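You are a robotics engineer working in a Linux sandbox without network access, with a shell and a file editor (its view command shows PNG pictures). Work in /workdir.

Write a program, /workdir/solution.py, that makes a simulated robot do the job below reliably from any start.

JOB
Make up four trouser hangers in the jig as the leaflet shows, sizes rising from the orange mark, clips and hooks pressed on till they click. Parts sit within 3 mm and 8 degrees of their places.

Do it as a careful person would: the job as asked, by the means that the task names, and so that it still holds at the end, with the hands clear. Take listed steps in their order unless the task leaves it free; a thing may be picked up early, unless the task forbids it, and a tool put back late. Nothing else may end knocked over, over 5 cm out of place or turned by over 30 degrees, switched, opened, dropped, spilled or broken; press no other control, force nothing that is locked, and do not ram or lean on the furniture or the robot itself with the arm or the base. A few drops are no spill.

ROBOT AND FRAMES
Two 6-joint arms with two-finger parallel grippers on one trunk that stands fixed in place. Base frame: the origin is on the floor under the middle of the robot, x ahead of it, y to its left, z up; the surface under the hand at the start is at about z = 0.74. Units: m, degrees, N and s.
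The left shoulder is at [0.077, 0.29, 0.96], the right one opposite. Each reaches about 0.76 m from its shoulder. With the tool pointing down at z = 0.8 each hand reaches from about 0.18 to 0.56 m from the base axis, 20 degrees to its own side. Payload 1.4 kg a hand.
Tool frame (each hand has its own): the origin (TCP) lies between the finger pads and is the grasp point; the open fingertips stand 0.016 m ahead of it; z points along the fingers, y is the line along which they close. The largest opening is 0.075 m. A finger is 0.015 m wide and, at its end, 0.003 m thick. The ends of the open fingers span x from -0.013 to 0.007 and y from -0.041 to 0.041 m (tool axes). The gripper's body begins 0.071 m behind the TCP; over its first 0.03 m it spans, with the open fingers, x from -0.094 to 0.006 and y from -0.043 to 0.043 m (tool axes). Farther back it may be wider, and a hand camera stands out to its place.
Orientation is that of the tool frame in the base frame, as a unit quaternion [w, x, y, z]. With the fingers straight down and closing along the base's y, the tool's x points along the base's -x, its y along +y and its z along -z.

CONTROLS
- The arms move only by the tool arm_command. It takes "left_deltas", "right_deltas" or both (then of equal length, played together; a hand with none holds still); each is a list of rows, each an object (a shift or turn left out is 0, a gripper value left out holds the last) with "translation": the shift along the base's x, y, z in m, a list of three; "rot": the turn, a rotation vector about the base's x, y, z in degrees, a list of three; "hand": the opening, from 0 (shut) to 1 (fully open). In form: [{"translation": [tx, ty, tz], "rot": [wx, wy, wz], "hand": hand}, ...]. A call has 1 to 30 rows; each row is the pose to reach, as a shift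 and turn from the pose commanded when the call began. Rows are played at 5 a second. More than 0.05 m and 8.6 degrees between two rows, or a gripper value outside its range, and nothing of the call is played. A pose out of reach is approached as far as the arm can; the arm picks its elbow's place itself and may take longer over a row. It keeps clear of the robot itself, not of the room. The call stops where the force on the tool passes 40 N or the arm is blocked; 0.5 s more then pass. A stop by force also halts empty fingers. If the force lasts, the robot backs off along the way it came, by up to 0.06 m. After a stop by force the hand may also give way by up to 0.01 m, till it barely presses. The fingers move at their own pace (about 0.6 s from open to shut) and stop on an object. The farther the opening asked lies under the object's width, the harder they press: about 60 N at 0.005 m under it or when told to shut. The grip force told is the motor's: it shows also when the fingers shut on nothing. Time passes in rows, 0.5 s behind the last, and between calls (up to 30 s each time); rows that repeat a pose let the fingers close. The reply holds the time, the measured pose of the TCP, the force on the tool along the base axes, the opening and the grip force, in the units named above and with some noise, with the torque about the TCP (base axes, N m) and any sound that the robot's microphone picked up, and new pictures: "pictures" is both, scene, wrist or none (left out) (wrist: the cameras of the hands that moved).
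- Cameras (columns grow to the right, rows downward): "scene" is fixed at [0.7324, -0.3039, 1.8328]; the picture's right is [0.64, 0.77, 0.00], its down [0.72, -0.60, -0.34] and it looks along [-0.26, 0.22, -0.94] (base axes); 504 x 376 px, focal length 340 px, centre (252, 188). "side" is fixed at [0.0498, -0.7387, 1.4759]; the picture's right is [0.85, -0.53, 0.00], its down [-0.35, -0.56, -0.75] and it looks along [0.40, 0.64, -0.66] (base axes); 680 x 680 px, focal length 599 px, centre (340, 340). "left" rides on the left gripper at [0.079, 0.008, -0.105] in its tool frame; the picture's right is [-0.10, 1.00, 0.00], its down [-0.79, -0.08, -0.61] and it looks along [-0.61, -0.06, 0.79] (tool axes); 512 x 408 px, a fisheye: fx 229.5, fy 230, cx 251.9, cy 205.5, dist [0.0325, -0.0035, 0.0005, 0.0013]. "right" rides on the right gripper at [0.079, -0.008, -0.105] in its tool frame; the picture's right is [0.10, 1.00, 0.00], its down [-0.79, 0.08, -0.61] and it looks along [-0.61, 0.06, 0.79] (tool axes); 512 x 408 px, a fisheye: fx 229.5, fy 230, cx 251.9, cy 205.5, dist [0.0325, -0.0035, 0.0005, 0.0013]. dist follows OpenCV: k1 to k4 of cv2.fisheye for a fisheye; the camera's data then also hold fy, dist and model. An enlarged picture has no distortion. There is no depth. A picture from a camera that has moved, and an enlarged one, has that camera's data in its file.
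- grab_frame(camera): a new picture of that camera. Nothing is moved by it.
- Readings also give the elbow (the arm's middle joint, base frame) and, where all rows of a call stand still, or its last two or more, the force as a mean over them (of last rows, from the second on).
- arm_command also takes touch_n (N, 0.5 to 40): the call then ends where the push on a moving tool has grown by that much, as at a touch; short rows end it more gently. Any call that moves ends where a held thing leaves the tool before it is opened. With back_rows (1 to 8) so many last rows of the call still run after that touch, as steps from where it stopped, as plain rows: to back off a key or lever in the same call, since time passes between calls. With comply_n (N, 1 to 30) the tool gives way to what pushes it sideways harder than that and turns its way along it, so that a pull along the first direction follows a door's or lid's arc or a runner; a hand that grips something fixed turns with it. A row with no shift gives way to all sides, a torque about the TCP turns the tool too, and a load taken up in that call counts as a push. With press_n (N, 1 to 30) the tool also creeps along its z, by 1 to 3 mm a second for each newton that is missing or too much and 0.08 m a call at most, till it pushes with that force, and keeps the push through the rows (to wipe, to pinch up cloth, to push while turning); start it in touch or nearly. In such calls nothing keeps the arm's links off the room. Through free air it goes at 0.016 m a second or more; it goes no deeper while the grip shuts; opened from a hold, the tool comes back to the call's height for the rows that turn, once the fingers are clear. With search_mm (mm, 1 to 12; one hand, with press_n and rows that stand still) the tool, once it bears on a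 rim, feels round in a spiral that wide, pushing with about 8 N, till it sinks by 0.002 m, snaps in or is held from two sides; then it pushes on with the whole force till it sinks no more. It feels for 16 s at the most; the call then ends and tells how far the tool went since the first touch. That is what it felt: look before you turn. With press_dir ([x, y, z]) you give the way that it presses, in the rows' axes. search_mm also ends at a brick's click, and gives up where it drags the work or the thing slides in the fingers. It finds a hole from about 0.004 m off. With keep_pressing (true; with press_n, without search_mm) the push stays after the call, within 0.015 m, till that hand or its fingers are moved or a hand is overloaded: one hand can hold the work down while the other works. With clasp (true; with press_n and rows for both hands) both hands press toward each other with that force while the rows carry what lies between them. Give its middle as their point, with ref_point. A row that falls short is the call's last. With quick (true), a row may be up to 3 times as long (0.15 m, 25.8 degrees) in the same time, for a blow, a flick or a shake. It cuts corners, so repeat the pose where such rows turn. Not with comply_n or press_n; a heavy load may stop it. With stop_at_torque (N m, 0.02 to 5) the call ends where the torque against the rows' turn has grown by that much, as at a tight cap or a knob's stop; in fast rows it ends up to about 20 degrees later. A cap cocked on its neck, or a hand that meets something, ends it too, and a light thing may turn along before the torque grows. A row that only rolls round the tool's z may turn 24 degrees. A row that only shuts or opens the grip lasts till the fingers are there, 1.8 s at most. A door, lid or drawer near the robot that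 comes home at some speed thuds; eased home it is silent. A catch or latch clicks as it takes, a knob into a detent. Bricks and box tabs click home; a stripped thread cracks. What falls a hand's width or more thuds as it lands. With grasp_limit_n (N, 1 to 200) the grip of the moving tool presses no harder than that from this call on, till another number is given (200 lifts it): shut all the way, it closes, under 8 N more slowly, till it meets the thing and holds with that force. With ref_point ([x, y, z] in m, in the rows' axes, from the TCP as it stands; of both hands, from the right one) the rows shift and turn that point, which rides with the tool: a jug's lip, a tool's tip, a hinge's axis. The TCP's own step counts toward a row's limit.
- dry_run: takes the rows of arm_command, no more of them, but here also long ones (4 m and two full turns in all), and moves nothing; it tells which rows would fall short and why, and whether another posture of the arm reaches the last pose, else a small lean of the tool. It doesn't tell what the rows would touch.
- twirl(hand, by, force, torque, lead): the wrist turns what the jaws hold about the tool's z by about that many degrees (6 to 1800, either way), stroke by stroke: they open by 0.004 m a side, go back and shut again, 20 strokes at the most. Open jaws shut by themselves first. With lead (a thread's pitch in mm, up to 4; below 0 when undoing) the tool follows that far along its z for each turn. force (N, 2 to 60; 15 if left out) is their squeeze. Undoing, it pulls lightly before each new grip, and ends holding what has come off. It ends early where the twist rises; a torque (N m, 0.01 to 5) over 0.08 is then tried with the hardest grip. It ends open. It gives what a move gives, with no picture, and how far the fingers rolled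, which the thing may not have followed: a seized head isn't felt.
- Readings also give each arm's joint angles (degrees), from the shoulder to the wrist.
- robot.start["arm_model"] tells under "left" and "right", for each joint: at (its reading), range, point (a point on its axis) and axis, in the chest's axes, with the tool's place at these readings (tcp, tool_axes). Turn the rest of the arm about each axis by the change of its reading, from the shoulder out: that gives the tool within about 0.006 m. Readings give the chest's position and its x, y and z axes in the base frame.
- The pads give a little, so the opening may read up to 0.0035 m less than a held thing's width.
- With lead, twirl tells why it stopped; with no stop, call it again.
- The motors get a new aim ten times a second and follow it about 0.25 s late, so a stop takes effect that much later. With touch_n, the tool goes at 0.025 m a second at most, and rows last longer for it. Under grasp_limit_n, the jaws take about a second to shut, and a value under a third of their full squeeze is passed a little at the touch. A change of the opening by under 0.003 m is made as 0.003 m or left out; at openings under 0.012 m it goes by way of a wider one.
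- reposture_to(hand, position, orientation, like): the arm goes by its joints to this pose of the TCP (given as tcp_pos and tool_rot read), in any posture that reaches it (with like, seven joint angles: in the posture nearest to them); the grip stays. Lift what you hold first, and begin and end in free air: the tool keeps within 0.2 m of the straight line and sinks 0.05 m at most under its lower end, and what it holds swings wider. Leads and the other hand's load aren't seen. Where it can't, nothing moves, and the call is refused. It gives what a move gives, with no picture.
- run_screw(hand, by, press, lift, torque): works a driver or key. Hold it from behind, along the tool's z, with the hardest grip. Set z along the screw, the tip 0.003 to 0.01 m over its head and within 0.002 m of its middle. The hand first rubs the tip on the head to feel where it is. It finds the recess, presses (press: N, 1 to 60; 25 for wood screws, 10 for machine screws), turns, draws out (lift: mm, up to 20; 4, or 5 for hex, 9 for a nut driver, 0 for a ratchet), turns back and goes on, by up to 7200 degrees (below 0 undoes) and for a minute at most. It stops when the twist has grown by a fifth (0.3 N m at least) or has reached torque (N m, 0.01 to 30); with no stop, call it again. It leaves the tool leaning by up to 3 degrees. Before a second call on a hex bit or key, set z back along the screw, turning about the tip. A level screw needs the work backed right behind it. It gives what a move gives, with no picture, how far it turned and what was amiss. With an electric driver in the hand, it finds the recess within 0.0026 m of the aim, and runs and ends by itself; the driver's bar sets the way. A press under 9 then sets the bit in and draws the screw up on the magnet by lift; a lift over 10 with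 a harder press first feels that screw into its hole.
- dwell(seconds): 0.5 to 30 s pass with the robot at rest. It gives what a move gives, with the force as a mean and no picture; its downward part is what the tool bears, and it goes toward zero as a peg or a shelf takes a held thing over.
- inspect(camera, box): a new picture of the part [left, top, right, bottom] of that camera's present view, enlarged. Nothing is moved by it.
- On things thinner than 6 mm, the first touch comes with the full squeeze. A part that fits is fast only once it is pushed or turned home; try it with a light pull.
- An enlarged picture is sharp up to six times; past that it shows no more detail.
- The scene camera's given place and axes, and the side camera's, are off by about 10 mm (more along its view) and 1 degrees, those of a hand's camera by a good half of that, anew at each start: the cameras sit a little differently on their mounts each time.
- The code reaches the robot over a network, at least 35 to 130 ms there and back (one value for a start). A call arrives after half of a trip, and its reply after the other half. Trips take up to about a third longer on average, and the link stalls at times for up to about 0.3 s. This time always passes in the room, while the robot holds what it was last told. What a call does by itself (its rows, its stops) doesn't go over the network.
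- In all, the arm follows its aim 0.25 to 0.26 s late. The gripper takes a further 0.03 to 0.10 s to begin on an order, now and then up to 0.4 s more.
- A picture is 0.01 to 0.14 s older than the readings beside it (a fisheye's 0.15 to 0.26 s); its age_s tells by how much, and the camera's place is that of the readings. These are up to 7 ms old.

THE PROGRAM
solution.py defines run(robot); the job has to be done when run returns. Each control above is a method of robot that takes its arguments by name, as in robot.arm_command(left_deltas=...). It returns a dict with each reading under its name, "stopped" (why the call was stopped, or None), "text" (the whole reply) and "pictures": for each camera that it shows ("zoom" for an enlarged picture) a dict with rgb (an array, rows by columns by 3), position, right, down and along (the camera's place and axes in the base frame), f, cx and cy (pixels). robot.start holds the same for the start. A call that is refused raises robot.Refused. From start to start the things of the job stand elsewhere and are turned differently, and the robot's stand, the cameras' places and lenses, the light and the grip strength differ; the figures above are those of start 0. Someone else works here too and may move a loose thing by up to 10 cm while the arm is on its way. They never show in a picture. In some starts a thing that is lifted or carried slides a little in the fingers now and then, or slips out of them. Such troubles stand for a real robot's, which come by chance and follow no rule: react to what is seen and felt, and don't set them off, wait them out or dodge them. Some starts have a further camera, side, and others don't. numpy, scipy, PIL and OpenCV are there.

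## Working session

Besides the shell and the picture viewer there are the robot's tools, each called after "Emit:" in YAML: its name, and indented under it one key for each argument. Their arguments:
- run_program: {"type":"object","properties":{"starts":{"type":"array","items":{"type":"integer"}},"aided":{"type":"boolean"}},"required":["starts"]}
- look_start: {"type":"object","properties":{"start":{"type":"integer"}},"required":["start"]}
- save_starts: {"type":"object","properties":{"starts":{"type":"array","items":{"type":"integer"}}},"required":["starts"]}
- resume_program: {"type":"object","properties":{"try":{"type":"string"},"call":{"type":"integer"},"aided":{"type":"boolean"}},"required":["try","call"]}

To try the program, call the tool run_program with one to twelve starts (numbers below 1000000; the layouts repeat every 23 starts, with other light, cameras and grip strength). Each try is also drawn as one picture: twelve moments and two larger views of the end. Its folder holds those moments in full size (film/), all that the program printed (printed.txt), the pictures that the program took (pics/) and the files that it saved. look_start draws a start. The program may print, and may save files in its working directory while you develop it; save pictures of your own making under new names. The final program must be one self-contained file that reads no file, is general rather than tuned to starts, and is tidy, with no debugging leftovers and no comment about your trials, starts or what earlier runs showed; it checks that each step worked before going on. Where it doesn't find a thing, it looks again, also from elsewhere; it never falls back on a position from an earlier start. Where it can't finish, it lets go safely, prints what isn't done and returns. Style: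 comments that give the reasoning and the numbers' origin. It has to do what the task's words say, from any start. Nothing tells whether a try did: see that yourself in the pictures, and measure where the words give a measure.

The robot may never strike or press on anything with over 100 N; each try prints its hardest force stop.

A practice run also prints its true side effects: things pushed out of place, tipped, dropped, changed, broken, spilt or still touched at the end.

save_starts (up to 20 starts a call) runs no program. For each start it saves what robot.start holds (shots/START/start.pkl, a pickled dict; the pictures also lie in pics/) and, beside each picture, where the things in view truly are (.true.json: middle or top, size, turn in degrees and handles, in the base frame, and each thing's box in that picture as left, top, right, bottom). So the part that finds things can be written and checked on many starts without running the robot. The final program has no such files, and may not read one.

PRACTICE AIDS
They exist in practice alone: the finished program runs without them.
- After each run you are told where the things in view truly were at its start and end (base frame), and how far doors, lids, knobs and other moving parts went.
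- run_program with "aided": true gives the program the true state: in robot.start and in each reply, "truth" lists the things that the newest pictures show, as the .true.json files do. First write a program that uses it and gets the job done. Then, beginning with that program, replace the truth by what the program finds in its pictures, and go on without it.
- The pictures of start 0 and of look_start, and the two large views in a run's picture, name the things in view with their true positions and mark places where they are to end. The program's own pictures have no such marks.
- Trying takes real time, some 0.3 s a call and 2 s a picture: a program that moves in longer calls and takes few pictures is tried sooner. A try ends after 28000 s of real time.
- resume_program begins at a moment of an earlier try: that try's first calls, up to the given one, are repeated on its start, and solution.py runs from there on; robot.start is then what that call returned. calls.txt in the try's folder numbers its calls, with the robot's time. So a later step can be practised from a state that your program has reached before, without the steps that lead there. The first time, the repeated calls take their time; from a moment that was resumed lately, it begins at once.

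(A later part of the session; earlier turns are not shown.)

```bash
cd /workdir && cat src/plan.py src/parts.py
```

```text
# ---------------------------------------------------------------- room for the hands
def hand_skin():
    """Points on a shut hand, the side each moves to as it opens, and the room each needs."""
    groups = []
    for s, finger in zip((-1, 1), FINGERS):
        tip = np.vstack([finger.pieces[0], np.array(box((-3.5, 5.5), (0, s * 2.5), (16,))) / 1000])
        groups += [(skin([piece], mm / 1000), s) for piece, mm in zip([tip, *finger.pieces[1:]], (3, 6, 10, 11))]
    body = [box((-94, 6), (-43, 43), (-90, -71)), box((-94, -70), (-22, 22), (-110, -90)),
            lathe([(29, -90), (29, -195)], 12, (-44, 0)), box((-16, 76), (-8, 8), (-129, -120)),
            [(x, y, z) for y in (-19, 19) for x, z in ((70, -123), (84, -138), (101, -125), (88, -109))]]
    groups.append((skin([np.array(p) / 1000 for p in body], 0.011), 0))
    points = np.vstack([p for p, _ in groups])
    sides = np.concatenate([np.full(len(p), s) for p, s in groups])
    # The fingertips are placed to a millimetre; the hand's tilt adds to that farther back.
    return points, sides[:, None] * [0, 0.5, 0], 0.0006 + 0.045 * norm(points - [0.002, 0, 0.016], axis=1)


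HAND, HAND_SIDES, HAND_ROOM = hand_skin()
TIPS = HAND[:, 2] > 0.012
HAND_CORNERS = np.array([(*p, 1000) for p in box((-94, 6), (-43, 43), (-80, -190)) + [(101, 0, -125)]]) / 1000
BOARD_RIM = [np.array(box(x, y, (-10, 0))) / 1000 for s in (-1, 1)
             for x, y in (((s * 169 - 20, s * 170 - 20), (-430, 430)), ((-190, 150), (s * 429, s * 430)))]
JIG_SKIN = np.vstack([skin([p], 0.0025) for p in [p for p in JIG.pieces if p[:, 2].max() > 0.005] + BOARD_RIM])


def distances(tree, points, most):
    """How far each point is from the tree's points; infinite beyond `most`, which saves time."""
    return tree.query(points, distance_upper_bound=most)[0]


def hand_points(T, opening):
    return apply(T, HAND + opening * HAND_SIDES)


def link_centres(side, q):
    """Centres of 50 mm balls that cover the arm from the shoulder to the wrist motors."""
    points, axes, _ = chain(side, q)
    forearm = points[2] + rz(q[0]) @ ry(q[1] + q[2]) @ [-0.06, 0, 0.04]
    return np.vstack([np.linspace(points[1], points[2], 6)[1:], np.linspace(forearm, points[3], 6),
                      points[4], points[4] - 0.045 * axes[4]])


def from_plate(points):
    """Distances from the plate that the arms stand on."""
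    x, y, z = points.T
    return norm(np.maximum([x - 0.15, np.abs(y) - 0.48, np.abs(z - 0.83) - 0.04], 0), axis=0)


def in_sight(eye, target):
    """Whether a camera sees a place, and 2 cm round it, past the robot's plate."""
    return PLATE.first_hit(eye, target[None] - 0.02 * X)[0] > 1


def from_body(points):
    """The least distance of some points from the robot's plate, the arms' feet and the mast."""
    x, y, z = points.T
    feet = np.hypot(np.hypot(x - 0.06, np.abs(y) - 0.3), np.maximum(z - 0.96, 0)) - 0.058
    return min(from_plate(points).min(), feet.min(), np.hypot(np.maximum(x, 0), y).min() - 0.062)


def berth(side, q, opening=0.035):
    """How much nearer the robot would let an arm come to its body: as dry_run tells, it keeps 16 mm."""
    joints, _, T = chain(side, q)
    hand, balls = hand_points(T, opening), link_centres(side, q)
    return min(from_body(hand), from_body(balls[-2:]) - 0.024, from_plate(balls[6:-2]).min() - 0.045,
               cdist(np.linspace(joints[1], joints[2], 6), hand[::3]).min() - 0.046) - 0.016


def may_push(arm, T, force):
    """Whether the robot accepts the aim that pushes down with this force; it lies well beyond the tool's pose T."""
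    q = arm.posture(T)
    aim = q + force * arm.give(q)
    return berth(arm.side, q) > 0.012 and berth(arm.side, aim) > 0.004 and leeway(aim) > -2


class Space:
    """Everything that a hand must keep off: the ground, the furniture, the fixture and some parts."""

    def __init__(self, jig, parts, but=None):
        # What lies on the table is in front of the leaflet's foot.
        self.jig, self.foot = jig, max(0.2, apply(inv(jig), but.centre())[0] + 0.045 if but else 0)
        skins = [apply(part.T, part.kind.skin) for part in parts if part is not but]
        self.tree = cKDTree(np.vstack([apply(jig, JIG_SKIN), *skins]), balanced_tree=False)

    def gaps(self, points, most=0.025):
        local = apply(inv(self.jig), points)
        z = points[:, 2]
        # The leaflet leans back behind the board, and odds and ends lie to its left.
        foot = np.where(np.abs(local[:, 1] + 0.04) < 0.29, self.foot, 0.26)
        leaflet = (z - TABLE_TOP - 2.2 * (local[:, 0] - foot)) / 2.4
        clutter = np.maximum(0.53 - local[:, 1], z - TABLE_TOP - 0.06)
        return np.minimum.reduce([distances(self.tree, points, most), z - ground(self.jig, points),
                                  leaflet, clutter, from_plate(points) - 0.002])

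    def room(self, T, opening):
        return (self.gaps(hand_points(T, opening), 0.016) - HAND_ROOM).min()

    def arm_room(self, arm, T):
        """The room round the forearm and the wrist motors, which hang as low as the hooks when the hand leans."""
        balls = link_centres(arm.side, np.nan_to_num(arm.posture(T)))[8:]
        return distances(self.tree, balls, 0.09).min() - 0.05


def arms_apart(a, qa, b, qb):
    """The room between one arm's links and the other's links and hand, and the other way round."""
    balls = [link_centres(arm.side, q) for arm, q in ((a, qa), (b, qb))]
    hands = [hand_points(fk(arm.side, q), 0.05)[::6] for arm, q in ((a, qa), (b, qb))]
    return min(cdist(*balls).min() - 0.1, *(cdist(balls[k], hands[1 - k]).min() - 0.055 for k in (0, 1)))


# ---------------------------------------------------------------- grasps
class Hold:
    """A place to grip a part (mm): between two faces along `axis`, or, if round, anywhere across it.

    At need it may be taken as far off as `span`. With `fitting` it serves to put the part in its place.
    """

    def __init__(self, centre, span, axis, width, cost, fitting=False, round_=False, squares_up=False):
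        self.centre, self.span = np.array(centre) / 1000, np.array(span) / 1000
        self.axis, self.width = unit(axis), width / 1000
        self.cost, self.fitting, self.round, self.squares_up = cost, fitting, round_, squares_up


BARS.holds = [Hold((0, 0, 32), (0, 0, 4), Z, 12, 0, fitting=True, round_=True)] + \
    [Hold((0, y, 12), (0, 6, 3), X, 7, 0.5, fitting=True) for y in (-26, 26)] + \
    [Hold((0, y, 9), (0, 9, 0), Z, 18, 0.5) for y in (-45, -28, 28, 45)]
CLIPS.holds = [Hold((0, 0, 45), (6, 0, 5), Y, 22, 0, fitting=True, squares_up=True)] + \
    [Hold((0, 0, z), span, axis, width, 0.2, squares_up=True)
     for z in (10, 24) for span, axis, width in (((6, 0, 7), Y, 22), ((0, 7, 7), X, 17))] + \
    [Hold((0, 0, 28), (5, 6, 0), Z, 56, 2.5, squares_up=True)]
for each in MARKERS:
    each.holds = [Hold((0, 0, 9), (0, 0, 4), Z, 22, 0, fitting=True, round_=True),
                  Hold((0, 0, 8), (7, 7, 0), Z, 16, 1, squares_up=True)]
# A hook is held by the very top of its collar, or the fingertips would stand on the marker before it clicks.
HOOKS.holds = [Hold((0, 0, 26.7), (0, 0, 0.5), Z, 15, 0, fitting=True, round_=True)] + \
    [Hold((0, 0, LOOP_Z), (0, 0, 0), rx(a * DEG) @ Y, 44, 0.5) for a in (-10, 5, 20, 35, 50)] + \
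    [Hold((0, *at), (0, 0, 0), X, 4, 1.2) for at in WIRE[3:-1:3]]
# A curved wire that is pinched in its own plane may roll over between the pads, so it costs more.
HOOKS.holds += [Hold((0, *(a + b) / 2), (0, 0, 0), (0, *(b - a)), 4, 2.5, round_=True)
                for a, b in zip(WIRE[::2], WIRE[1::2])]
# With the loop between the fingers the hand can only lean along the bar. Across the loop it leans, and reaches, ahead.
# But so the hook can swing about the pinch, which makes this the last choice.
HOOKS.holds += [Hold((0, 0, LOOP_Z), (0, 0, 0), Y, 44, 6, fitting=True)]


class Grasp:
    """The tool at T, opened so far, about to take a hold; `grip` is the tool's pose in the part's frame then."""

    def __init__(self, arm, hold, T, grip, opening, cost):
        self.arm, self.hold, self.T, self.grip, self.opening, self.cost = arm, hold, T, grip, opening, cost


def closings(hold, T, may_turn=False):
    """Directions to close along, each with the turn that the fingers give the part, and a cost."""
    axis = T[:3, :3] @ hold.axis
    level = unit(np.cross(axis, UP)) if abs(axis[2]) < 0.97 else unit(np.cross(axis, X))
    if hold.round:
        return [(rot(axis * a * DEG) @ level, np.eye(3), 0) for a in range(0, 360, 15)]
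    turns = [(np.zeros(3), 0)]
    if hold.squares_up and may_turn:
        turns += [(s * 16 * DEG * about, 1) for s in (-1, 1) for about in (level, np.cross(axis, level))]
    return [(s * rot(turn) @ axis, rot(turn), cost) for turn, cost in turns for s in (-1, 1)]


# Where a hold is pinched, in the tool's frame: 7 mm from the fingers' ends.
PINCH = np.array([0.0005, 0, 0.0085])


def bite(point):
    """How far inside the outline of a finger pad a point of the tool's frame lies."""
    x, z = point[0], point[2]
    return min(0.007 - x, 0.0155 - z, (0.0212 - x - z) / 1.41, (x + 0.0055 + 0.83 * (0.0145 - z)) / 1.3)


def strain(ease):
    """A cost for postures near a limit."""
    return 1.5 * np.maximum(0, 1 - ease / 14) ** 2


def awkwardness(arm, tools, least=3, entry=None):
    """The cost of working with the tool at these poses: least with level fingers and a slight lean.

    With `entry` the work is to fit a part. At a lean of 53 degrees the hand camera is level with the fingertips and
    no longer sees into the jig.
    """
    ease = arm.ease(tools, shifted(tools, (entry.hover + 0.004 if entry else 0.04) * UP))
    lean = np.arctan2(-tools[..., 2, 0], -tools[..., 2, 2]) / DEG
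    ahead = (tools[..., 0, :] @ HAND_CORNERS.T).min(-1)
    cost = 5 * tools[..., 2, 1] ** 2 + ((lean - 15) / 50) ** 2 + strain(ease) + ramp(ahead, 0.19, 0.15)
    if entry:
        cost = np.where(lean < 58, cost + (np.maximum(np.abs(lean) - 28, 0) / 14) ** 2, np.inf)
    possible = (ease > least) & (np.abs(tools[..., 2, 1]) < 0.55) & (np.abs(lean - 20) < 65 - 3 * least)
    return np.where(possible, cost, np.inf)


def own_room(kind, grip, opening):
    """The room between the hand and the part that it is round."""
    return (distances(kind.tree, hand_points(grip, opening), 0.012) - np.minimum(HAND_ROOM, 0.003)).min()


def checked(arm, kind, T, space, hold, centre, tool, squared, cost):
    """The grasp near `tool` for which there is room, lifted clear of the ground if need be; else None."""
    lift = max((ground(space.jig, tips) + 0.0013 - tips[:, 2]).max()
               for tips in (hand_points(tool, hold.width + extra)[TIPS] for extra in (0, 0.009)))
    for more in (0, 0.002, 0.004):
        at = shifted(tool, (max(lift, 0) + more) * UP)
        depth = bite(apply(inv(at), centre))
        if depth < 0.001:
            break
        if own_room(kind, inv(squared) @ at, hold.width + 0.005) < 0:
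            continue
        room = space.room(at, hold.width + 0.009)
        if room < -0.004:
            break
        if room > 0 and space.room(at, hold.width) > 0:
            # The aim that holds the soft arm in a pose can lie a centimetre nearer to the body than the pose itself.
            spare = min(berth(arm.side, arm.posture(shifted(at, up * UP)), hold.width + 0.018) for up in (0, 0.03))
            if not spare > 0 or space.arm_room(arm, at) < 0:
                break
            beside = (distances(space.tree, hand_points(at, hold.width + 0.009), 0.016) - HAND_ROOM).min()
            cost += 5 * ramp(spare, 0.014, 0) + 2 * ramp(beside, 0.004, 0) + 0.5 * max(0, 4.5 - depth * 1000)
            for extra, dearer in ((0.018, 0), (0.013, 0.3), (0.009, 0.8)):
                opening = hold.width + extra
                if own_room(kind, inv(T) @ at, opening) > 0 and (extra < 0.01 or space.room(at, opening + 0.003) > 0):
                    return Grasp(arm, hold, at, inv(squared) @ at, opening, cost + dearer)
    return None


LEANS = np.array([pose(ry(-a * DEG)) for a in range(-30, 72, 5)])


def grasps(arm, kind, T, space, fitting=False, onward=None, each=2, dice=None):
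    """Ways for an arm to hold a part that is at T, roughly the best first, `each` to a closing direction or else all.

    `onward` tells what grips (the tool's poses in the part's frame) would cost afterwards.
    With `dice` the holds are varied at random, to find a way at the end of the reach or in a tight corner.
    """
    def vary(by):
        return np.asarray(by) * (dice.uniform(-1, 1, 3) if dice else 0.0)

    options, entry = [], kind.entry if fitting and not onward else None
    for hold in kind.holds:
        for y, turn, cost in closings(hold, T, not entry) if hold.fitting or not fitting else ():
            askew = rot(vary([8 * DEG] * 3))
            y, centre = askew @ y, apply(T, hold.centre + vary(hold.span))
            if abs(y[2]) < 0.55:
                down = unit(y[2] * y - UP)
                tools = (pose(np.c_[np.cross(y, down), y, down] @ rot(vary([0, 2.5 * DEG, 0])), centre) @ LEANS
                         @ pose(None, -np.abs(vary([0.003, 0, 0.004])) - PINCH))
                squared, taken = T if hold.round else turned(T, askew @ turn, centre), []
                costs = hold.cost + cost + awkwardness(arm, tools, 1 if dice else 3, entry) + (3 if dice else 0)
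                if onward and np.isfinite(costs).any():
                    costs += onward(inv(squared) @ tools)
                options += [(costs[k], k, taken, (hold, centre, tools[k], squared))
                            for k in np.nonzero(np.isfinite(costs))[0]]
    for cost, k, taken, option in sorted(options, key=lambda o: o[0]):
        if not each or (len(taken) < each and all(abs(k - other) > 2 for other in taken)):
            grasp = checked(arm, kind, T, space, *option, cost)
            if grasp:
                taken.append(k)
                yield grasp


def last_resorts(arms, kind, T, space, dice):
    """Grasps that a random search of 20 s finds where none of the usual ones fits."""
    until = time.process_time() + 20
    while time.process_time() < until:
        for arm in arms:
            yield from grasps(arm, kind, T, space, dice=dice)


def best(found, count):
    return sorted(itertools.islice(found, count), key=lambda f: f.cost)


for each in KINDS:
    each.tree = cKDTree(each.skin)
    # Turned by any of its twins, a part looks and fits the same.
    each.twins = np.array([pose(rz(a * DEG)) for a in range(0, 360, {HOOKS: 360, BARS: 180, CLIPS: 180}.get(each, 10))])


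def setting(kind, held, places, space, slack=0.0):
    """The best way to lower a held part into one of these poses without changing the grip; else None.

    With `slack` less room will do, and at need the part may go in as far askew as its seat allows.
    """
    arm, width = held.arm, held.hold.width
    tries = [(places, 0, 25)]
    if slack:
        shares = np.unique(np.array(box(*[np.linspace(-1, 1, 5)] * 3)) * (kind.entry.askew > 0), axis=0)
        askew = np.array([nudged(T, np.r_[0, 0, 0, share * kind.entry.askew]) for share in shares for T in places])
        tries.append((askew, np.repeat((shares ** 2).sum(1), len(places)), 200))
    for poses, dearer, most in tries:
        tools = poses @ held.grip
        costs = awkwardness(arm, tools, 1.8 if slack else 3, kind.entry) + dearer
        for k in np.argsort(costs)[:most]:
            if (np.isfinite(costs[k]) and space.room(tools[k], width + 0.009) > -slack
                    and may_push(arm, tools[k], kind.entry.push) and space.arm_room(arm, tools[k]) > -slack
                    and all(space.room(shifted(tools[k], up * UP), width) > -slack for up in (0.008, 0.016, 0.025))):
                return Grasp(arm, held.hold, tools[k], held.grip, width + 0.009, costs[k])
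    return None


def passes(kind, held, wanted, slack=0.0):
    """Of the wanted grasps, those that a second hand can take while the first one holds the part."""
    width = held.hold.width
    tree = cKDTree(np.vstack([hand_points(backed(held.grip, back), width + extra)
                              for back, extra in ((0, 0), (0, 0.01), (0.02, 0.01))]), balanced_tree=False)
    need = 0.003 + 2.5 * HAND_ROOM - slack
    for grasp in wanted:
        opening = grasp.hold.width + 0.014
        for grip in kind.twins @ grasp.grip:
            if all((distances(tree, hand_points(backed(grip, back), gap)[::step], 0.03) > need[::step]).all()
                   and (not back or own_room(kind, backed(grip, back), gap) > 0)
                   for back, gap, step in ((0, opening, 12), (0, grasp.hold.width, 1), (0, opening, 1),
                                           (0.012, opening, 2), (0.025, opening, 2))):
                yield Grasp(grasp.arm, grasp.hold, None, grip, opening, grasp.cost)


def screened(kind, giver, taker):
    """The share of a part that the giver's fingers hide from the taker's camera."""
    eye = apply(inv(giver.grip) @ backed(taker.grip, 0.035), taker.arm.mount()[:3, 3])
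    points, half = apply(inv(giver.grip), kind.coarse), giver.hold.width / 2 * Y
    hits = [finger.first_hit(eye - s * half, points - s * half) for s, finger in zip((-1, 1), FINGERS)]
    return (np.minimum(*hits) < 1).mean()


TURNS = np.array([pose(R) for R in Rotation.random(1500, random_state=0).as_matrix()])


def station(kind, giver, taker, space, start, dice=None):
    """Where to hand over a part that comes from `start`, and at what cost. With `dice` the choice is varied.

    In case it should fall, the part stays low, away from the table's edge and on its own side of the jig.
    """
    def roomy_at(place):
        hands = [(g.arm, backed(place @ g.grip, back)) for back in (0, 0.045) for g in (giver, taker)]
        points = np.vstack([apply(place, kind.coarse)] + [hand_points(T, 0.05)[::8] for _, T in hands])
        if space.gaps(points).min() < 0.022 or min(space.arm_room(*hand) for hand in hands) < 0.02:
            return False
        postures = [(arm, arm.posture(T)) for arm, T in hands]
        return (all(arms_apart(*postures[0], *other) > 0.01 for other in postures[1::2])
                and all(berth(arm.side, q, 0.06) > 0.015 for arm, q in postures))

    spots = np.array(box((-0.11, -0.06, 0), (-0.22, 0, 0.22), (0.07, 0.11, 0.18)))
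    x, y, z = spots.T
    crossing = y * apply(inv(space.jig), start)[1] < 0
    risks = 10 * (z - 0.07) + 9 * np.maximum(-0.04 - x, 0) + 1.2 * crossing + 2 * (y == 0)
    risks += 3 * dice.random(len(spots)) if dice else 0
    found, least = None, np.inf
    for risk, spot in sorted(zip(risks, apply(space.jig, spots)), key=lambda o: o[0]):
        if risk + 0.2 > least:
            break
        places, costs = shifted(TURNS @ pose(None, -kind.centre), spot), np.full(len(TURNS), risk)
        for grasp in (giver, taker):
            tools = places @ grasp.grip
            ease = grasp.arm.ease(tools, backed(tools, 0.045))
            keep = (ease > 5) & ((tools[:, 2] @ HAND_CORNERS.T).min(1) > BOARD_TOP + 0.01)
            places, costs = places[keep], (costs + strain(ease / 1.5))[keep]
        for k in np.argsort(costs)[:6]:
            if costs[k] < least and roomy_at(places[k]):
                found, least = places[k], costs[k]
    return found, least

# ---------------------------------------------------------------- the parts, in mm
def jig_pieces():
    pieces = [box((-115, 115), (-130, 130), (0, 4)), box((-115.2, -101), (-70, 70), (0, 4.3))]
    gaps = [-118.85, -90, -30, 30, 90, 118.85]
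    for s in (-1, 1):
        pieces.append(box((-115, 115), (s * 110, s * 130), (4, 41)))
        pieces.append([(x, s * y, z) for x in (-115, 115)
                       for y, z in ((120.6, 41), (130, 41), (130, 52), (122.7, 52), (120.6, 48.6))])
        pieces += [box((a + 3.85, b - 3.85), (s * 110, s * 120.6), (41, 48.6))
                   + box((a + 5.85, b - 5.85), (s * 110, s * 120.6), (52,)) for a, b in zip(gaps, gaps[1:])]
    return pieces


SOCKETS = [(95, 187 + 66 * k) for k in range(4)]
PEGS = [(x, -190 - 62 * k) for x in (-55, -135) for k in range(4)]


def board_pieces():
    """The board that the jig is fixed to, with its holders for hooks, clips and bars."""
    return ([box((-190, 150), (-430, 430), (-10, 0))]
            + [lathe([(r, 0), (r, z)], 16, at) for at in SOCKETS for r, z in ((7.8, 15.7), (2.6, 16))]
            + [box((x - 3, x + 3), (y - 12, y + 12), (0, 18)) for x, y in PEGS]
            + [box((x + s * 4.5, x + s * 9.5), (y - 5.5, y + 5.5), (0, 10))
               for x in range(-145, 12, 52) for y in (245, 335) for s in (-1, 1)])


def bar_pieces(sides=24):
    bumps = [[(x, s * at + y, z) for x in (-3.6, 3.6) for y, z in ((-3.5, 17.5), (0, 22.5), (3.5, 17.5))]
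             for s in (-1, 1) for at in (60.5, 89.5)]
    return [box((-3.45, 3.45), (-119.8, 119.8), (0.7, 17.5)), lathe([(10, 3.7), (10, 21.1)], sides),
            lathe([(5.9, 21.1), (5.9, 38)], sides), lathe([(2.5, 37), (2.5, 38.25)], 12)] + bumps


def clip_pieces():
    pieces = [box((-8.1, 8.1), (-11, 11), (41, 45))]
    jaw, tab = ((6, 0), (8.1, 0), (8.1, 41), (4, 41), (4, 4.4)), ((4.6, 45), (8.1, 45), (9.5, 55.7), (6.9, 56))
    for s in (-1, 1):
        for profile in jaw, tab:
            pieces.append([(s * x, y, z) for y in (-11, 11) for x, z in profile])
        pieces.append(box((s * 8.1, s * 8.7), (-4, 4), (20, 44)))
    return pieces


def marker_pieces(sides=24):
    return [lathe([(11, 0), (11, 16)], sides), lathe([(6.4, -0.25), (6.4, 16.25)], sides)]


LOOP_Z, LOOP_R = 72.7, 20.3
WIRE = np.array([(0, 30.3), (0, 45.9)] + [(-LOOP_R * math.cos(a), LOOP_Z + LOOP_R * math.sin(a))
                                        for a in np.linspace(-71, 200, 15) * DEG])


def hook_pieces(sides=24):
    runs = np.diff(WIRE, axis=0)
    runs /= norm(runs, axis=1)[:, None]
    mitres = np.vstack([runs[:1], runs]) + np.vstack([runs, runs[-1:]])
    mitres *= 2 / (mitres * mitres).sum(1)[:, None]
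    rings = [[(a, y + b * v, z - b * u) for a, b, _ in lathe([(1.6, 0)], sides // 2)]
             for (y, z), (u, v) in zip(WIRE, mitres)]
    return [lathe([(1.3, 0), (2, 1.2), (2, 14)], sides // 2), lathe([(7.5, 14), (7.5, 27.3), (3.8, 30.3)], sides)] + \
        [a + b for a, b in zip(rings, rings[1:])]


def finger_pieces(s):
    """The finger on side s of the tool, with its pad in the plane y = 0."""
    sections = ((14.5, -5.5, 0, 2.9), (-11.4, -26.9, 0.5, 7.5), (-37.8, -51.4, 2.5, 17.9), (-53, -98, 3.5, 23),
                (-71, -98, 4, 24))
    levels = [box((back, 7), (s * inner, s * outer), (z,)) for z, back, inner, outer in sections]
    return [a + b for a, b in zip(levels, levels[1:])]


JIG, BAR, CLIP = Shape(jig_pieces() + board_pieces(), 2.5), Shape(bar_pieces()), Shape(clip_pieces(), 0.8)
MARKER, HOOK = Shape(marker_pieces(), 0.7), Shape(hook_pieces(), fuzz=0.45)
# A clip's outline is nearly the same end for end: only its steel spring and its bridge tell which is the top.
CLIP.telltale = cKDTree(CLIP.points).query(CLIP.points * [1, 1, -1] + [0, 0, 0.056])[0] > 0.002
JIG_CORNERS = np.array(box((-115, 115), (-130, 130), (0, 52))) / 1000
WALLS = Shape([box((-115, 115), (s * 110, s * 130), (0, 50)) for s in (-1, 1)], 50)
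FINGERS = [Shape(finger_pieces(s)) for s in (-1, 1)]
# The plate that the arms stand on, as it hides the table's near edge from the hand cameras.
PLATE = Shape([box((-100, 175), (-480, 480), (790, 862))], 50)
PALM = Shape([box((-97, 7), (-44, 44), (-90, -64))], 6)
```

```bash
cd /workdir && cat src/arm.py; cat dev/ed.py dev/hk3.py
```

```text
# ---------------------------------------------------------------- cameras and arms
def camera_pose(picture):
    u, _, v = np.linalg.svd(np.array([picture['right'], picture['down'], picture['along']]).T)
    return pose(u @ v, picture['position'])


class Trouble(Exception):
    """A step did not work out."""


class DeadEnd(Exception):
    """The job cannot be finished."""


class Link:
    """The robot, with its newest readings."""

    def __init__(self, robot):
        self.robot, self.read, self.lenses = robot, dict(robot.start), robot.start['pictures']
        self.clicks = 0

    def call(self, name, **arguments):
        try:
            reply = getattr(self.robot, name)(**arguments)
        except self.robot.Refused as refusal:
            raise Trouble(f'the robot refused a call ({refusal})') from None
        self.read.update(reply)
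        # A part snaps as it goes home, and pops if it comes off again.
        heard = ' '.join(line for line in reply['text'].split('\n') if line.startswith('heard'))
        self.clicks += heard.count('snap') + heard.count('click') - heard.count('pop')
        return reply

    def enlarge(self, camera, T, points, margin):
        """A picture of the points and a margin round them, from the camera thought to be at T."""
        lens = self.lenses[camera]
        c = apply(inv(T), np.atleast_2d(points))
        far = norm(c, axis=1)[:, None]
        sideways = np.cross(c, [0, 1, 0]) / far
        c = np.vstack([c + s * margin * d for s in (-1, 1) for d in (sideways, np.cross(c, sideways) / far)])
        if 'dist' in lens:
            r = np.hypot(c[:, 0], c[:, 1]) + 1e-9
            angle = np.minimum(np.arctan2(r, c[:, 2]), 62 * DEG)
            flat = c[:, :2] * (angle * (1 + lens['dist'][0] * angle ** 2) / r)[:, None]
            # An enlarged picture is rectified, so the corners of a wide one would take up most of it.
            flat = np.clip(flat, [-0.62, -0.8], [0.62, 0.7])
        else:
            flat = c[:, :2] / c[:, 2:]
        pixels = flat * lens['f'] + [lens['cx'], lens['cy']]
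        size = np.array(lens['rgb'].shape[1::-1])
        low = np.clip(np.floor(pixels.min(0)), 0, size - 30)
        high = np.clip(np.ceil(pixels.max(0)), low + 30, size)
        return self.call('inspect', camera=camera, box=[int(v) for v in (*low, *high)])['pictures']['zoom']


class Arm:
    STIFFNESS = np.array([330, 435, 370, 14, 14, 14])
    # Unknowns: camera shift and turn on its mount, joint zeros, sag of four joints, shift of the base.
    DOUBT = np.r_[[0.005] * 3, [0.4 * DEG] * 3, np.array([1.5, 1, 1, 2.5, 2.5, 3]) * DEG,
                  np.array([0.06, 0.15, 0.3, 0.3]) * DEG, 0.02, 0.02, 0.004, 0.7 * DEG, 0.7 * DEG]

    def __init__(self, link, side):
        self.link, self.side = link, side
        self.errors, self.errors_cov = np.zeros(len(self.DOUBT)), np.diag(self.DOUBT ** 2)
        self.nominal_mount = inv(self.reading()[1]) @ camera_pose(link.lenses[side])
        self.load = self.held = self.balance = None

    def get(self, name):
        return self.link.read[f'{self.side}_{name}']

    def reading(self):
        """Joint angles and tool pose as read. The position is told more finely than the angles."""
        q = joints_of(self.side, self.get('joint angles'))
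        return q, pose(fk(self.side, q)[:3, :3], self.get('tcp_pos'))

    def bent(self, q, errors):
        """How far the joints truly are from their readings: a zero error, and sag under the links' weight."""
        points, axes, T = chain(self.side, q)
        centres = np.array([*(points[1:4] + points[2:5]) / 2, apply(T, [-0.044, 0, -0.11])])
        weights = -9.81 * np.array([1.5, 1.0, 0.5, 1.1])
        levers = np.array([weights[j:] @ (centres[j:] - points[j + 1]) for j in range(4)])
        torques = axes[1:5, 0] * levers[:, 1] - axes[1:5, 1] * levers[:, 0]
        return errors[6:12] + np.r_[0, errors[12:16] * torques, 0]

    def footing(self, errors):
        return pose(rot([*errors[19:], 0]), BASE[self.side] + errors[16:19]) @ pose(None, -BASE[self.side])

    def true_pose(self, q, errors=None):
        errors = self.errors if errors is None else errors
        return self.footing(errors) @ fk(self.side, q + self.bent(q, errors))

    def tool(self, errors=None):
        q, T = self.reading()
        true = self.true_pose(q, errors)
        true[:3, 3] += T[:3, 3] - fk(self.side, q)[:3, 3]
        return true

    def mount(self, errors=None):
        return nudged(self.nominal_mount, (self.errors if errors is None else errors)[:6])

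    def camera(self, errors=None):
        return self.tool(errors) @ self.mount(errors)

    def posture(self, T):
        """Roughly the readings at which the tool is at T, for one pose or many."""
        return ik(self.side, inv(self.footing(self.errors)) @ T) - self.errors[6:12]

    def ease(self, *poses):
        """The least leeway at these poses. The true elbow may be straight a centimetre before its reading is."""
        postures = np.array([self.posture(T) for T in poses])
        postures[..., 2] = np.minimum(postures[..., 2], ik(self.side, np.array(poses))[..., 2])
        return leeway(postures).min(0)

    def drift(self):
        """How far the tool seems to be from its reading when it points down in the middle of its half of the table."""
        q = ik(self.side, pose(DOWN, (0.4, 0.2 if self.side == 'left' else -0.2, 0.8)))
        return (self.true_pose(q) - fk(self.side, q))[:3, 3]

    def joints_for(self, T):
        """The readings at which the tool truly is at T."""
        q = self.posture(T)
        if leeway(q) < -3:
            raise Trouble('a pose is out of reach')
        return np.clip(q + self.errors[6:12] - self.bent(q, self.errors), LOW, HIGH)

    def slope(self, predict, errors):
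        here = predict(errors)
        return np.array([pose_error(predict(errors + d), here) for d in 1e-4 * np.eye(len(errors))]).T / 1e-4

    def learn(self, predict, seen, cov):
        """Kalman update of the arm's errors from one measured pose."""
        errors = self.errors
        for _ in range(2):
            H = self.slope(predict, errors)
            gain = self.errors_cov @ H.T @ np.linalg.inv(H @ self.errors_cov @ H.T + cov)
            errors = self.errors + gain @ (pose_error(seen, predict(errors)) + H @ (errors - self.errors))
        self.errors, self.errors_cov = errors, self.errors_cov - gain @ H @ self.errors_cov

    def hand_things(self, T):
        half = self.get('finger_gap') / 2
        return [Thing(shape, T @ pose(None, (0, y, 0))) for shape, y in zip([*FINGERS, PALM], (-half, half, 0))]

    def look(self, points, margin, cov=None):
        """A picture is a quarter of a second old, so it only counts if the hand is at rest."""
        for _ in range(3):
            T = self.camera()
            time.sleep(0.3)
            picture = self.link.enlarge(self.side, T, points, margin)
            if norm(pose_error(self.camera(), T) * np.repeat([1, 0.2], 3)) < 0.0007:
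                break
            say('NOTE moving', pose_error(self.camera(), T) * U)  #D
        view = View(picture, T, spread(1.0, 0.25) if cov is None else cov)
        view.screens, view.balance = [*self.hand_things(self.tool()), Thing(PLATE, np.eye(4))], self.balance
        return view

    def send(self, poses, origin, opening=None, **options):
        """Play poses (as read) as rows, which count from `origin`. Tells what kept the arm back, if anything."""
        hand = {} if opening is None else {'hand': float(np.clip(opening / 0.075, 0, 1))}
        rows = [{'translation': d[:3].tolist(), 'rot': (d[3:] / DEG).tolist(), **hand}
                for d in (pose_error(T, origin) for T in poses)]
        reply = self.link.call('arm_command', **{self.side + '_deltas': rows}, **options)
        return reply['stopped'] or ('a pose is out of reach' if 'out of reach' in reply['text'] else None)

    def follow(self, waypoints, pace=1.0, **options):
        """Go through joint readings, in rows of at most 36 mm and 7 degrees times `pace`, easing in and out."""
        q, origin = self.reading()
        fine = [origin]
        for goal in waypoints:
            n = int(np.abs(goal - q).max() / DEG) + 1
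            fine += [fk(self.side, q + (goal - q) * (k + 1) / n) for k in range(n)]
            q = goal
        moves = np.array([pose_error(b, a) for a, b in zip(fine, fine[1:])])
        cost = np.maximum(norm(moves[:, :3], axis=1) / 0.036, norm(moves[:, 3:], axis=1) / (7 * DEG))
        total = np.r_[0, np.cumsum(cost + 1e-9)]
        n = int(total[-1] / pace) + (3 if total[-1] > 0.15 else 1)
        sizes = np.minimum(1, np.minimum(np.arange(n) + 1, np.arange(n)[::-1] + 0.6) / 2)
        poses = []
        for at in np.cumsum(sizes) / sizes.sum() * total[-1]:
            k = min(np.searchsorted(total, at) - 1, len(moves) - 1)
            poses.append(nudged(fine[k], moves[k] * (at - total[k]) / (total[k + 1] - total[k])))
        poses += poses[-1:] * (1 + (n > 8))
        for k in range(0, len(poses), 30):
            stopped = self.send(poses[k:k + 30], origin, **options)
            origin = poses[k:k + 30][-1]
            if stopped:
                raise Trouble(f'the {self.side} arm was stopped ({stopped})')

    def line(self, T, pace=0.35, **options):
        """Take the tool straight to the true pose T."""
        here = self.tool()
        d = pose_error(T, here)
        n = int(max(norm(d[:3]) / 0.008, norm(d[3:]) / (3 * DEG))) + 1
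        waypoints = [self.joints_for(nudged(here, d * (k + 1) / n)) for k in range(n)]
        self.follow(waypoints, pace, **options)

    def reach(self, T):
        """Like `line`, but slowly and no farther than to a touch. Tells whether the way was free."""
        try:
            self.line(T, touch_n=15)
        except Trouble:
            return False
        return True

    def settle(self, T, within, tries=3):
        """Friction leaves the tool a millimetre or two off: send the rest until the readings agree."""
        goal = fk(self.side, self.joints_for(T))
        for _ in range(tries):
            now = self.reading()[1]
            d = pose_error(goal, now)
            # Friction alone shows as up to 12 N; beyond that the tool bears on something.
            if norm(d[:3]) < within and norm(d[3:]) < DEG or norm(self.get('wrist_force')) > 12:
                break
            if self.send([nudged(now, d * np.repeat([0.9, 0.9 if norm(d[3:]) > 0.6 * DEG else 0], 3))], now):
                break

    def grip(self, opening, force=None, rows=1):
        now = self.reading()[1]
        self.send([now] * rows, now, opening, **({} if force is None else {'grasp_limit_n': force}))
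        return self.get('finger_gap')

    def close(self, force):
        """Under 8 N the jaws close slowly, so they do not flick a light part away; then they squeeze."""
        self.grip(0, 6)
        return self.grip(0, force, rows=2)

    def feel(self):
        """Let the robot feel round for a hole under the held part. Its own search gets over the joints' friction."""
        now = self.reading()[1]
        self.send([now] * 3, now, press_n=3, search_mm=4, press_dir=[0, 0, -1])

    def give(self, q, point=(0, 0, 0)):
        """How far each joint's spring gives for each newton with which a point of the tool's frame pushes down."""
        return jacobian(self.side, q, apply(fk(self.side, q), point)).T @ -UP / self.STIFFNESS

    def press(self, point):
        """Push straight down with a point of the tool's frame, ever harder, until something clicks.

        The wrist is so soft that a lower aim alone would swing the fingers sideways. So each joint is sent just as
        far ahead as its spring will give under the force. Play in the joints takes up a third of that again.
        Tells whether the point stayed put: play and give come to 7 mm a step at most, so more means that it slid off.
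        """
        q, origin = self.reading()
        clicks, aims, force, step = self.link.clicks, [origin], 0, 0
        # The stiffest fit takes about 25 N, and at 40 N the robot stops by itself.
        while self.link.clicks == clicks and len(aims) < 16 and force < 32 and step < 0.01:
            aim, before = fk(self.side, q + 4 * len(aims) * self.give(q, point)), apply(self.reading()[1], point)
            if self.send([aim] * 2, aims[-1]):
                break
            aims.append(aim)
            force, step = self.get('wrist_force')[2], norm(apply(self.reading()[1], point) - before)
            say('press', 4 * len(aims) - 4, (apply(self.reading()[1], point) - apply(origin, point)) * 1000, self.get('wrist_force'))  #D
        # After a stop the robot has taken the aim back itself.
        if not self.link.read['stopped']:
            self.send(aims[:0:-1] or aims, aims[-1])
        return step < 0.01
import sys; sys.tracebacklimit=0
def P_(f): return '/workdir/'+(f if '.' in f else f'src/{f}.py')
def sub(f,*prs):
    f=P_(f); s=open(f).read()
    for a,b in zip(prs[::2],prs[1::2]):
        if a not in s: print('MISSING',f,a[:70])
        s=s.replace(a,b)
    open(f,'w').write(s)
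def between(f,a,b,new):
    f=P_(f); s=open(f).read(); i=s.index(a); j=s.index(b,i+1) if b else len(s); open(f,'w').write(s[:i]+new+s[j:])
import re,glob,sys,os
import numpy as np
rows=[]
for run in sys.argv[1:]:
  for d in sorted(glob.glob(f'/workdir/runs/{int(run):03d}_*')):
    cur=None; seat=''
    for l in open(d+'/out.txt'):
        w=l.split()
        if len(w)>2 and w[2]=='===': seat=' '.join(w[3:]); cur=None
        if not seat.startswith('hook'): continue
        if 'step fit' in l:
            m=re.search(r'([LR]) hold.* w(\d+) y(-?\d+) l(-?\d+)',l); cur=dict(id=os.path.basename(d)[1:].replace('start','')+':'+w[1][1:],seat=seat[-1],arm=m[1],w=int(m[2]),y=int(m[3]),l=int(m[4]),hops=[],ok=False); rows.append(cur)
        elif cur and w[2]=='hop':
            a=re.findall(r'\[(.*?)\]',l); cur['hops'].append([float(x) for x in a[1].split()[:2]]+[float(re.search(r'\] (-?[\d.]+) \[',l)[1])])
        elif cur and w[2]=='down': cur['ok']=True; cur['down']=[float(x) for x in re.findall(r'\[(.*?)\]',l)[0].split()[:3]]
        elif cur and w[2]=='target': cur['tg']=re.findall(r'\[(.*?)\]',l)[1]
rows=[r for r in rows if r["hops"] and r["w"]==int(os.environ.get("HW",15))]
for lo,hi in ((-90,-20),(-20,0),(0,20),(20,38),(38,90)):
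    R=[r for r in rows if lo<=r['l']<hi]
    print('lean',lo,hi,' '.join(str(len(r['hops']))+'x'*(not r['ok']) for r in R))
    print('   found at (across, toward cam side):',' '.join('%.1f/%.1f'%(r['hops'][-1][0]*np.sign(r['y']),r['hops'][-1][1]*np.sign(r['y'])) for r in R if r['ok']))
    print('   rim depth:',' '.join('%.1f'%np.mean([h[2] for h in r['hops'][:len(r['hops'])-r['ok']]]) for r in R if len(r['hops'])>r['ok']))
if os.environ.get('V'):
  for r in rows:
    if len(r['hops'])>2: print(r['id'],r['seat'],r['arm'],r['y'],r['l'],'tg',r.get('tg'),'OK' if r['ok'] else 'x',' '.join('%.1f/%.1f(%.1f)'%tuple(h) for h in r['hops']))
```

```bash
cd /workdir && grep -n "===" runs/037_start193/out.txt | tail -8; python3 dev/hk3.py 34 35 37; HW=44 python3 dev/hk3.py 34 35 37
```

```text
369:c725 p151 === green marker
385:c758 p158 === yellow marker
403:c808 p165 === hook 4
425:c850 p173 === hook 3
545:c1251 p233 === hook 2
660:c1537 p280 === hook 1
763:c1724 p323 === bar 1
777:c1747 p329 === hook 1
lean -90 -20 2x 7 1 3 1 2 1 1 1 1 1 1 1 1 2 1 5 8 1 1 1 3 1 1 1 2 1 1 1 2 1 1 1 2 4 1 1 1 1 1 3 1 1 1 1 6 1 1 16x 16x 7 1 1 2 2 1 1 1 4 1 2 1 1 2
   found at (across, toward cam side): -1.4/-0.7 -0.6/0.5 0.2/0.8 0.7/-0.0 -0.7/0.6 0.4/0.3 -0.4/-0.3 -0.2/-0.4 0.1/0.0 0.6/-0.8 -0.3/0.3 -0.1/-0.0 0.1/-1.4 -0.3/-2.4 -0.0/-0.2 -1.4/-2.1 0.7/-2.9 -0.5/-0.7 0.1/-0.4 0.6/0.0 1.2/-0.6 1.0/-0.1 -0.5/-0.5 0.4/-0.6 0.5/-1.2 0.0/0.5 1.3/-0.5 0.4/-0.2 0.4/1.1 0.6/-0.3 -1.9/0.2 -0.8/-1.1 -0.4/0.1 -0.5/-2.5 0.0/-0.4 0.8/0.5 -0.2/0.3 0.2/-0.3 0.1/-0.6 0.0/-1.8 -0.7/-0.6 0.4/0.5 0.1/0.1 0.7/0.3 -0.2/-1.4 0.1/-0.6 -0.0/-1.1 1.6/-2.3 0.0/-0.6 -0.5/-0.2 -2.0/-1.7 0.3/-0.3 -0.6/0.5 -0.4/-1.1 -0.0/-0.1 1.4/0.8 -0.1/0.2 -0.4/-0.4 -0.1/-0.3 -0.3/0.2 -0.3/0.7
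   rim depth: 1.0 -1.4 0.0 -0.3 -0.2 -0.4 -1.1 -1.2 -0.2 -2.7 -1.4 -1.2 -1.6 -1.6 -2.7 -2.9 -3.2 -1.6 -3.7 -0.8 -2.1 -1.3
lean -20 0 2 9 1 7 2 1 1 1 1 1 1
   found at (across, toward cam side): -1.6/1.2 1.2/-1.0 -0.9/0.3 1.1/-0.4 -0.7/1.5 -0.1/0.1 -0.3/0.7 -0.9/0.0 -0.0/0.5 0.2/0.2 0.5/-0.5
   rim depth: -5.4 -1.2 -0.8 -4.5
lean 0 20 
   found at (across, toward cam side): 
   rim depth: 
lean 20 38 16x 2 5
   found at (across, toward cam side): -0.3/0.6 0.7/2.8
   rim depth: -1.8 -1.2 -1.6
lean 38 90 3 3 3 9 1 15 16x 1
   found at (across, toward cam side): -0.2/-0.7 -0.0/-2.1 1.9/-0.0 -0.1/1.6 -0.7/0.5 -0.2/1.6 -1.0/0.7
   rim depth: -1.1 -4.0 -0.8 -1.6 -1.1 -1.7
lean -90 -20 
   found at (across, toward cam side): 
   rim depth: 
lean -20 0 1
   found at (across, toward cam side): 0.0/0.0
   rim depth: 
lean 0 20 1 2 1 1 2 8 1 1
   found at (across, toward cam side): -0.0/-0.0 -0.3/-0.4 0.6/0.7 0.0/0.0 0.0/0.0 0.0/0.0 -0.0/-0.0 -0.0/-0.0
   rim depth: -0.8 -2.0 -2.8
lean 20 38 11 2 1 16x 3 12 9 14 16x 1 16x 16 16x 16 12 1 11
   found at (across, toward cam side): 0.0/-0.0 0.0/0.0 -0.0/-0.0 0.0/-0.0 0.0/0.0 0.0/0.0 3.7/0.6 0.4/-0.2 1.6/2.2 -0.0/0.0 -0.8/-0.2 -0.0/0.0 0.0/0.0
   rim depth: -2.6 -3.0 -2.8 -2.2 -3.0 -2.4 -2.6 -2.2 -2.7 -2.3 -2.4 -3.0 -2.7 -2.8
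lean 38 90 7 8 12 7 7 13 1 6 15 6
   found at (across, toward cam side): 0.0/0.0 0.0/0.0 0.0/0.0 0.0/0.0 0.7/1.3 0.0/-0.0 0.0/-0.0 -0.7/0.8 0.0/0.0 0.0/-0.0
   rim depth: -2.0 -1.9 -1.9 -1.9 -2.4 -2.1 -2.7 -1.8 -2.1
```

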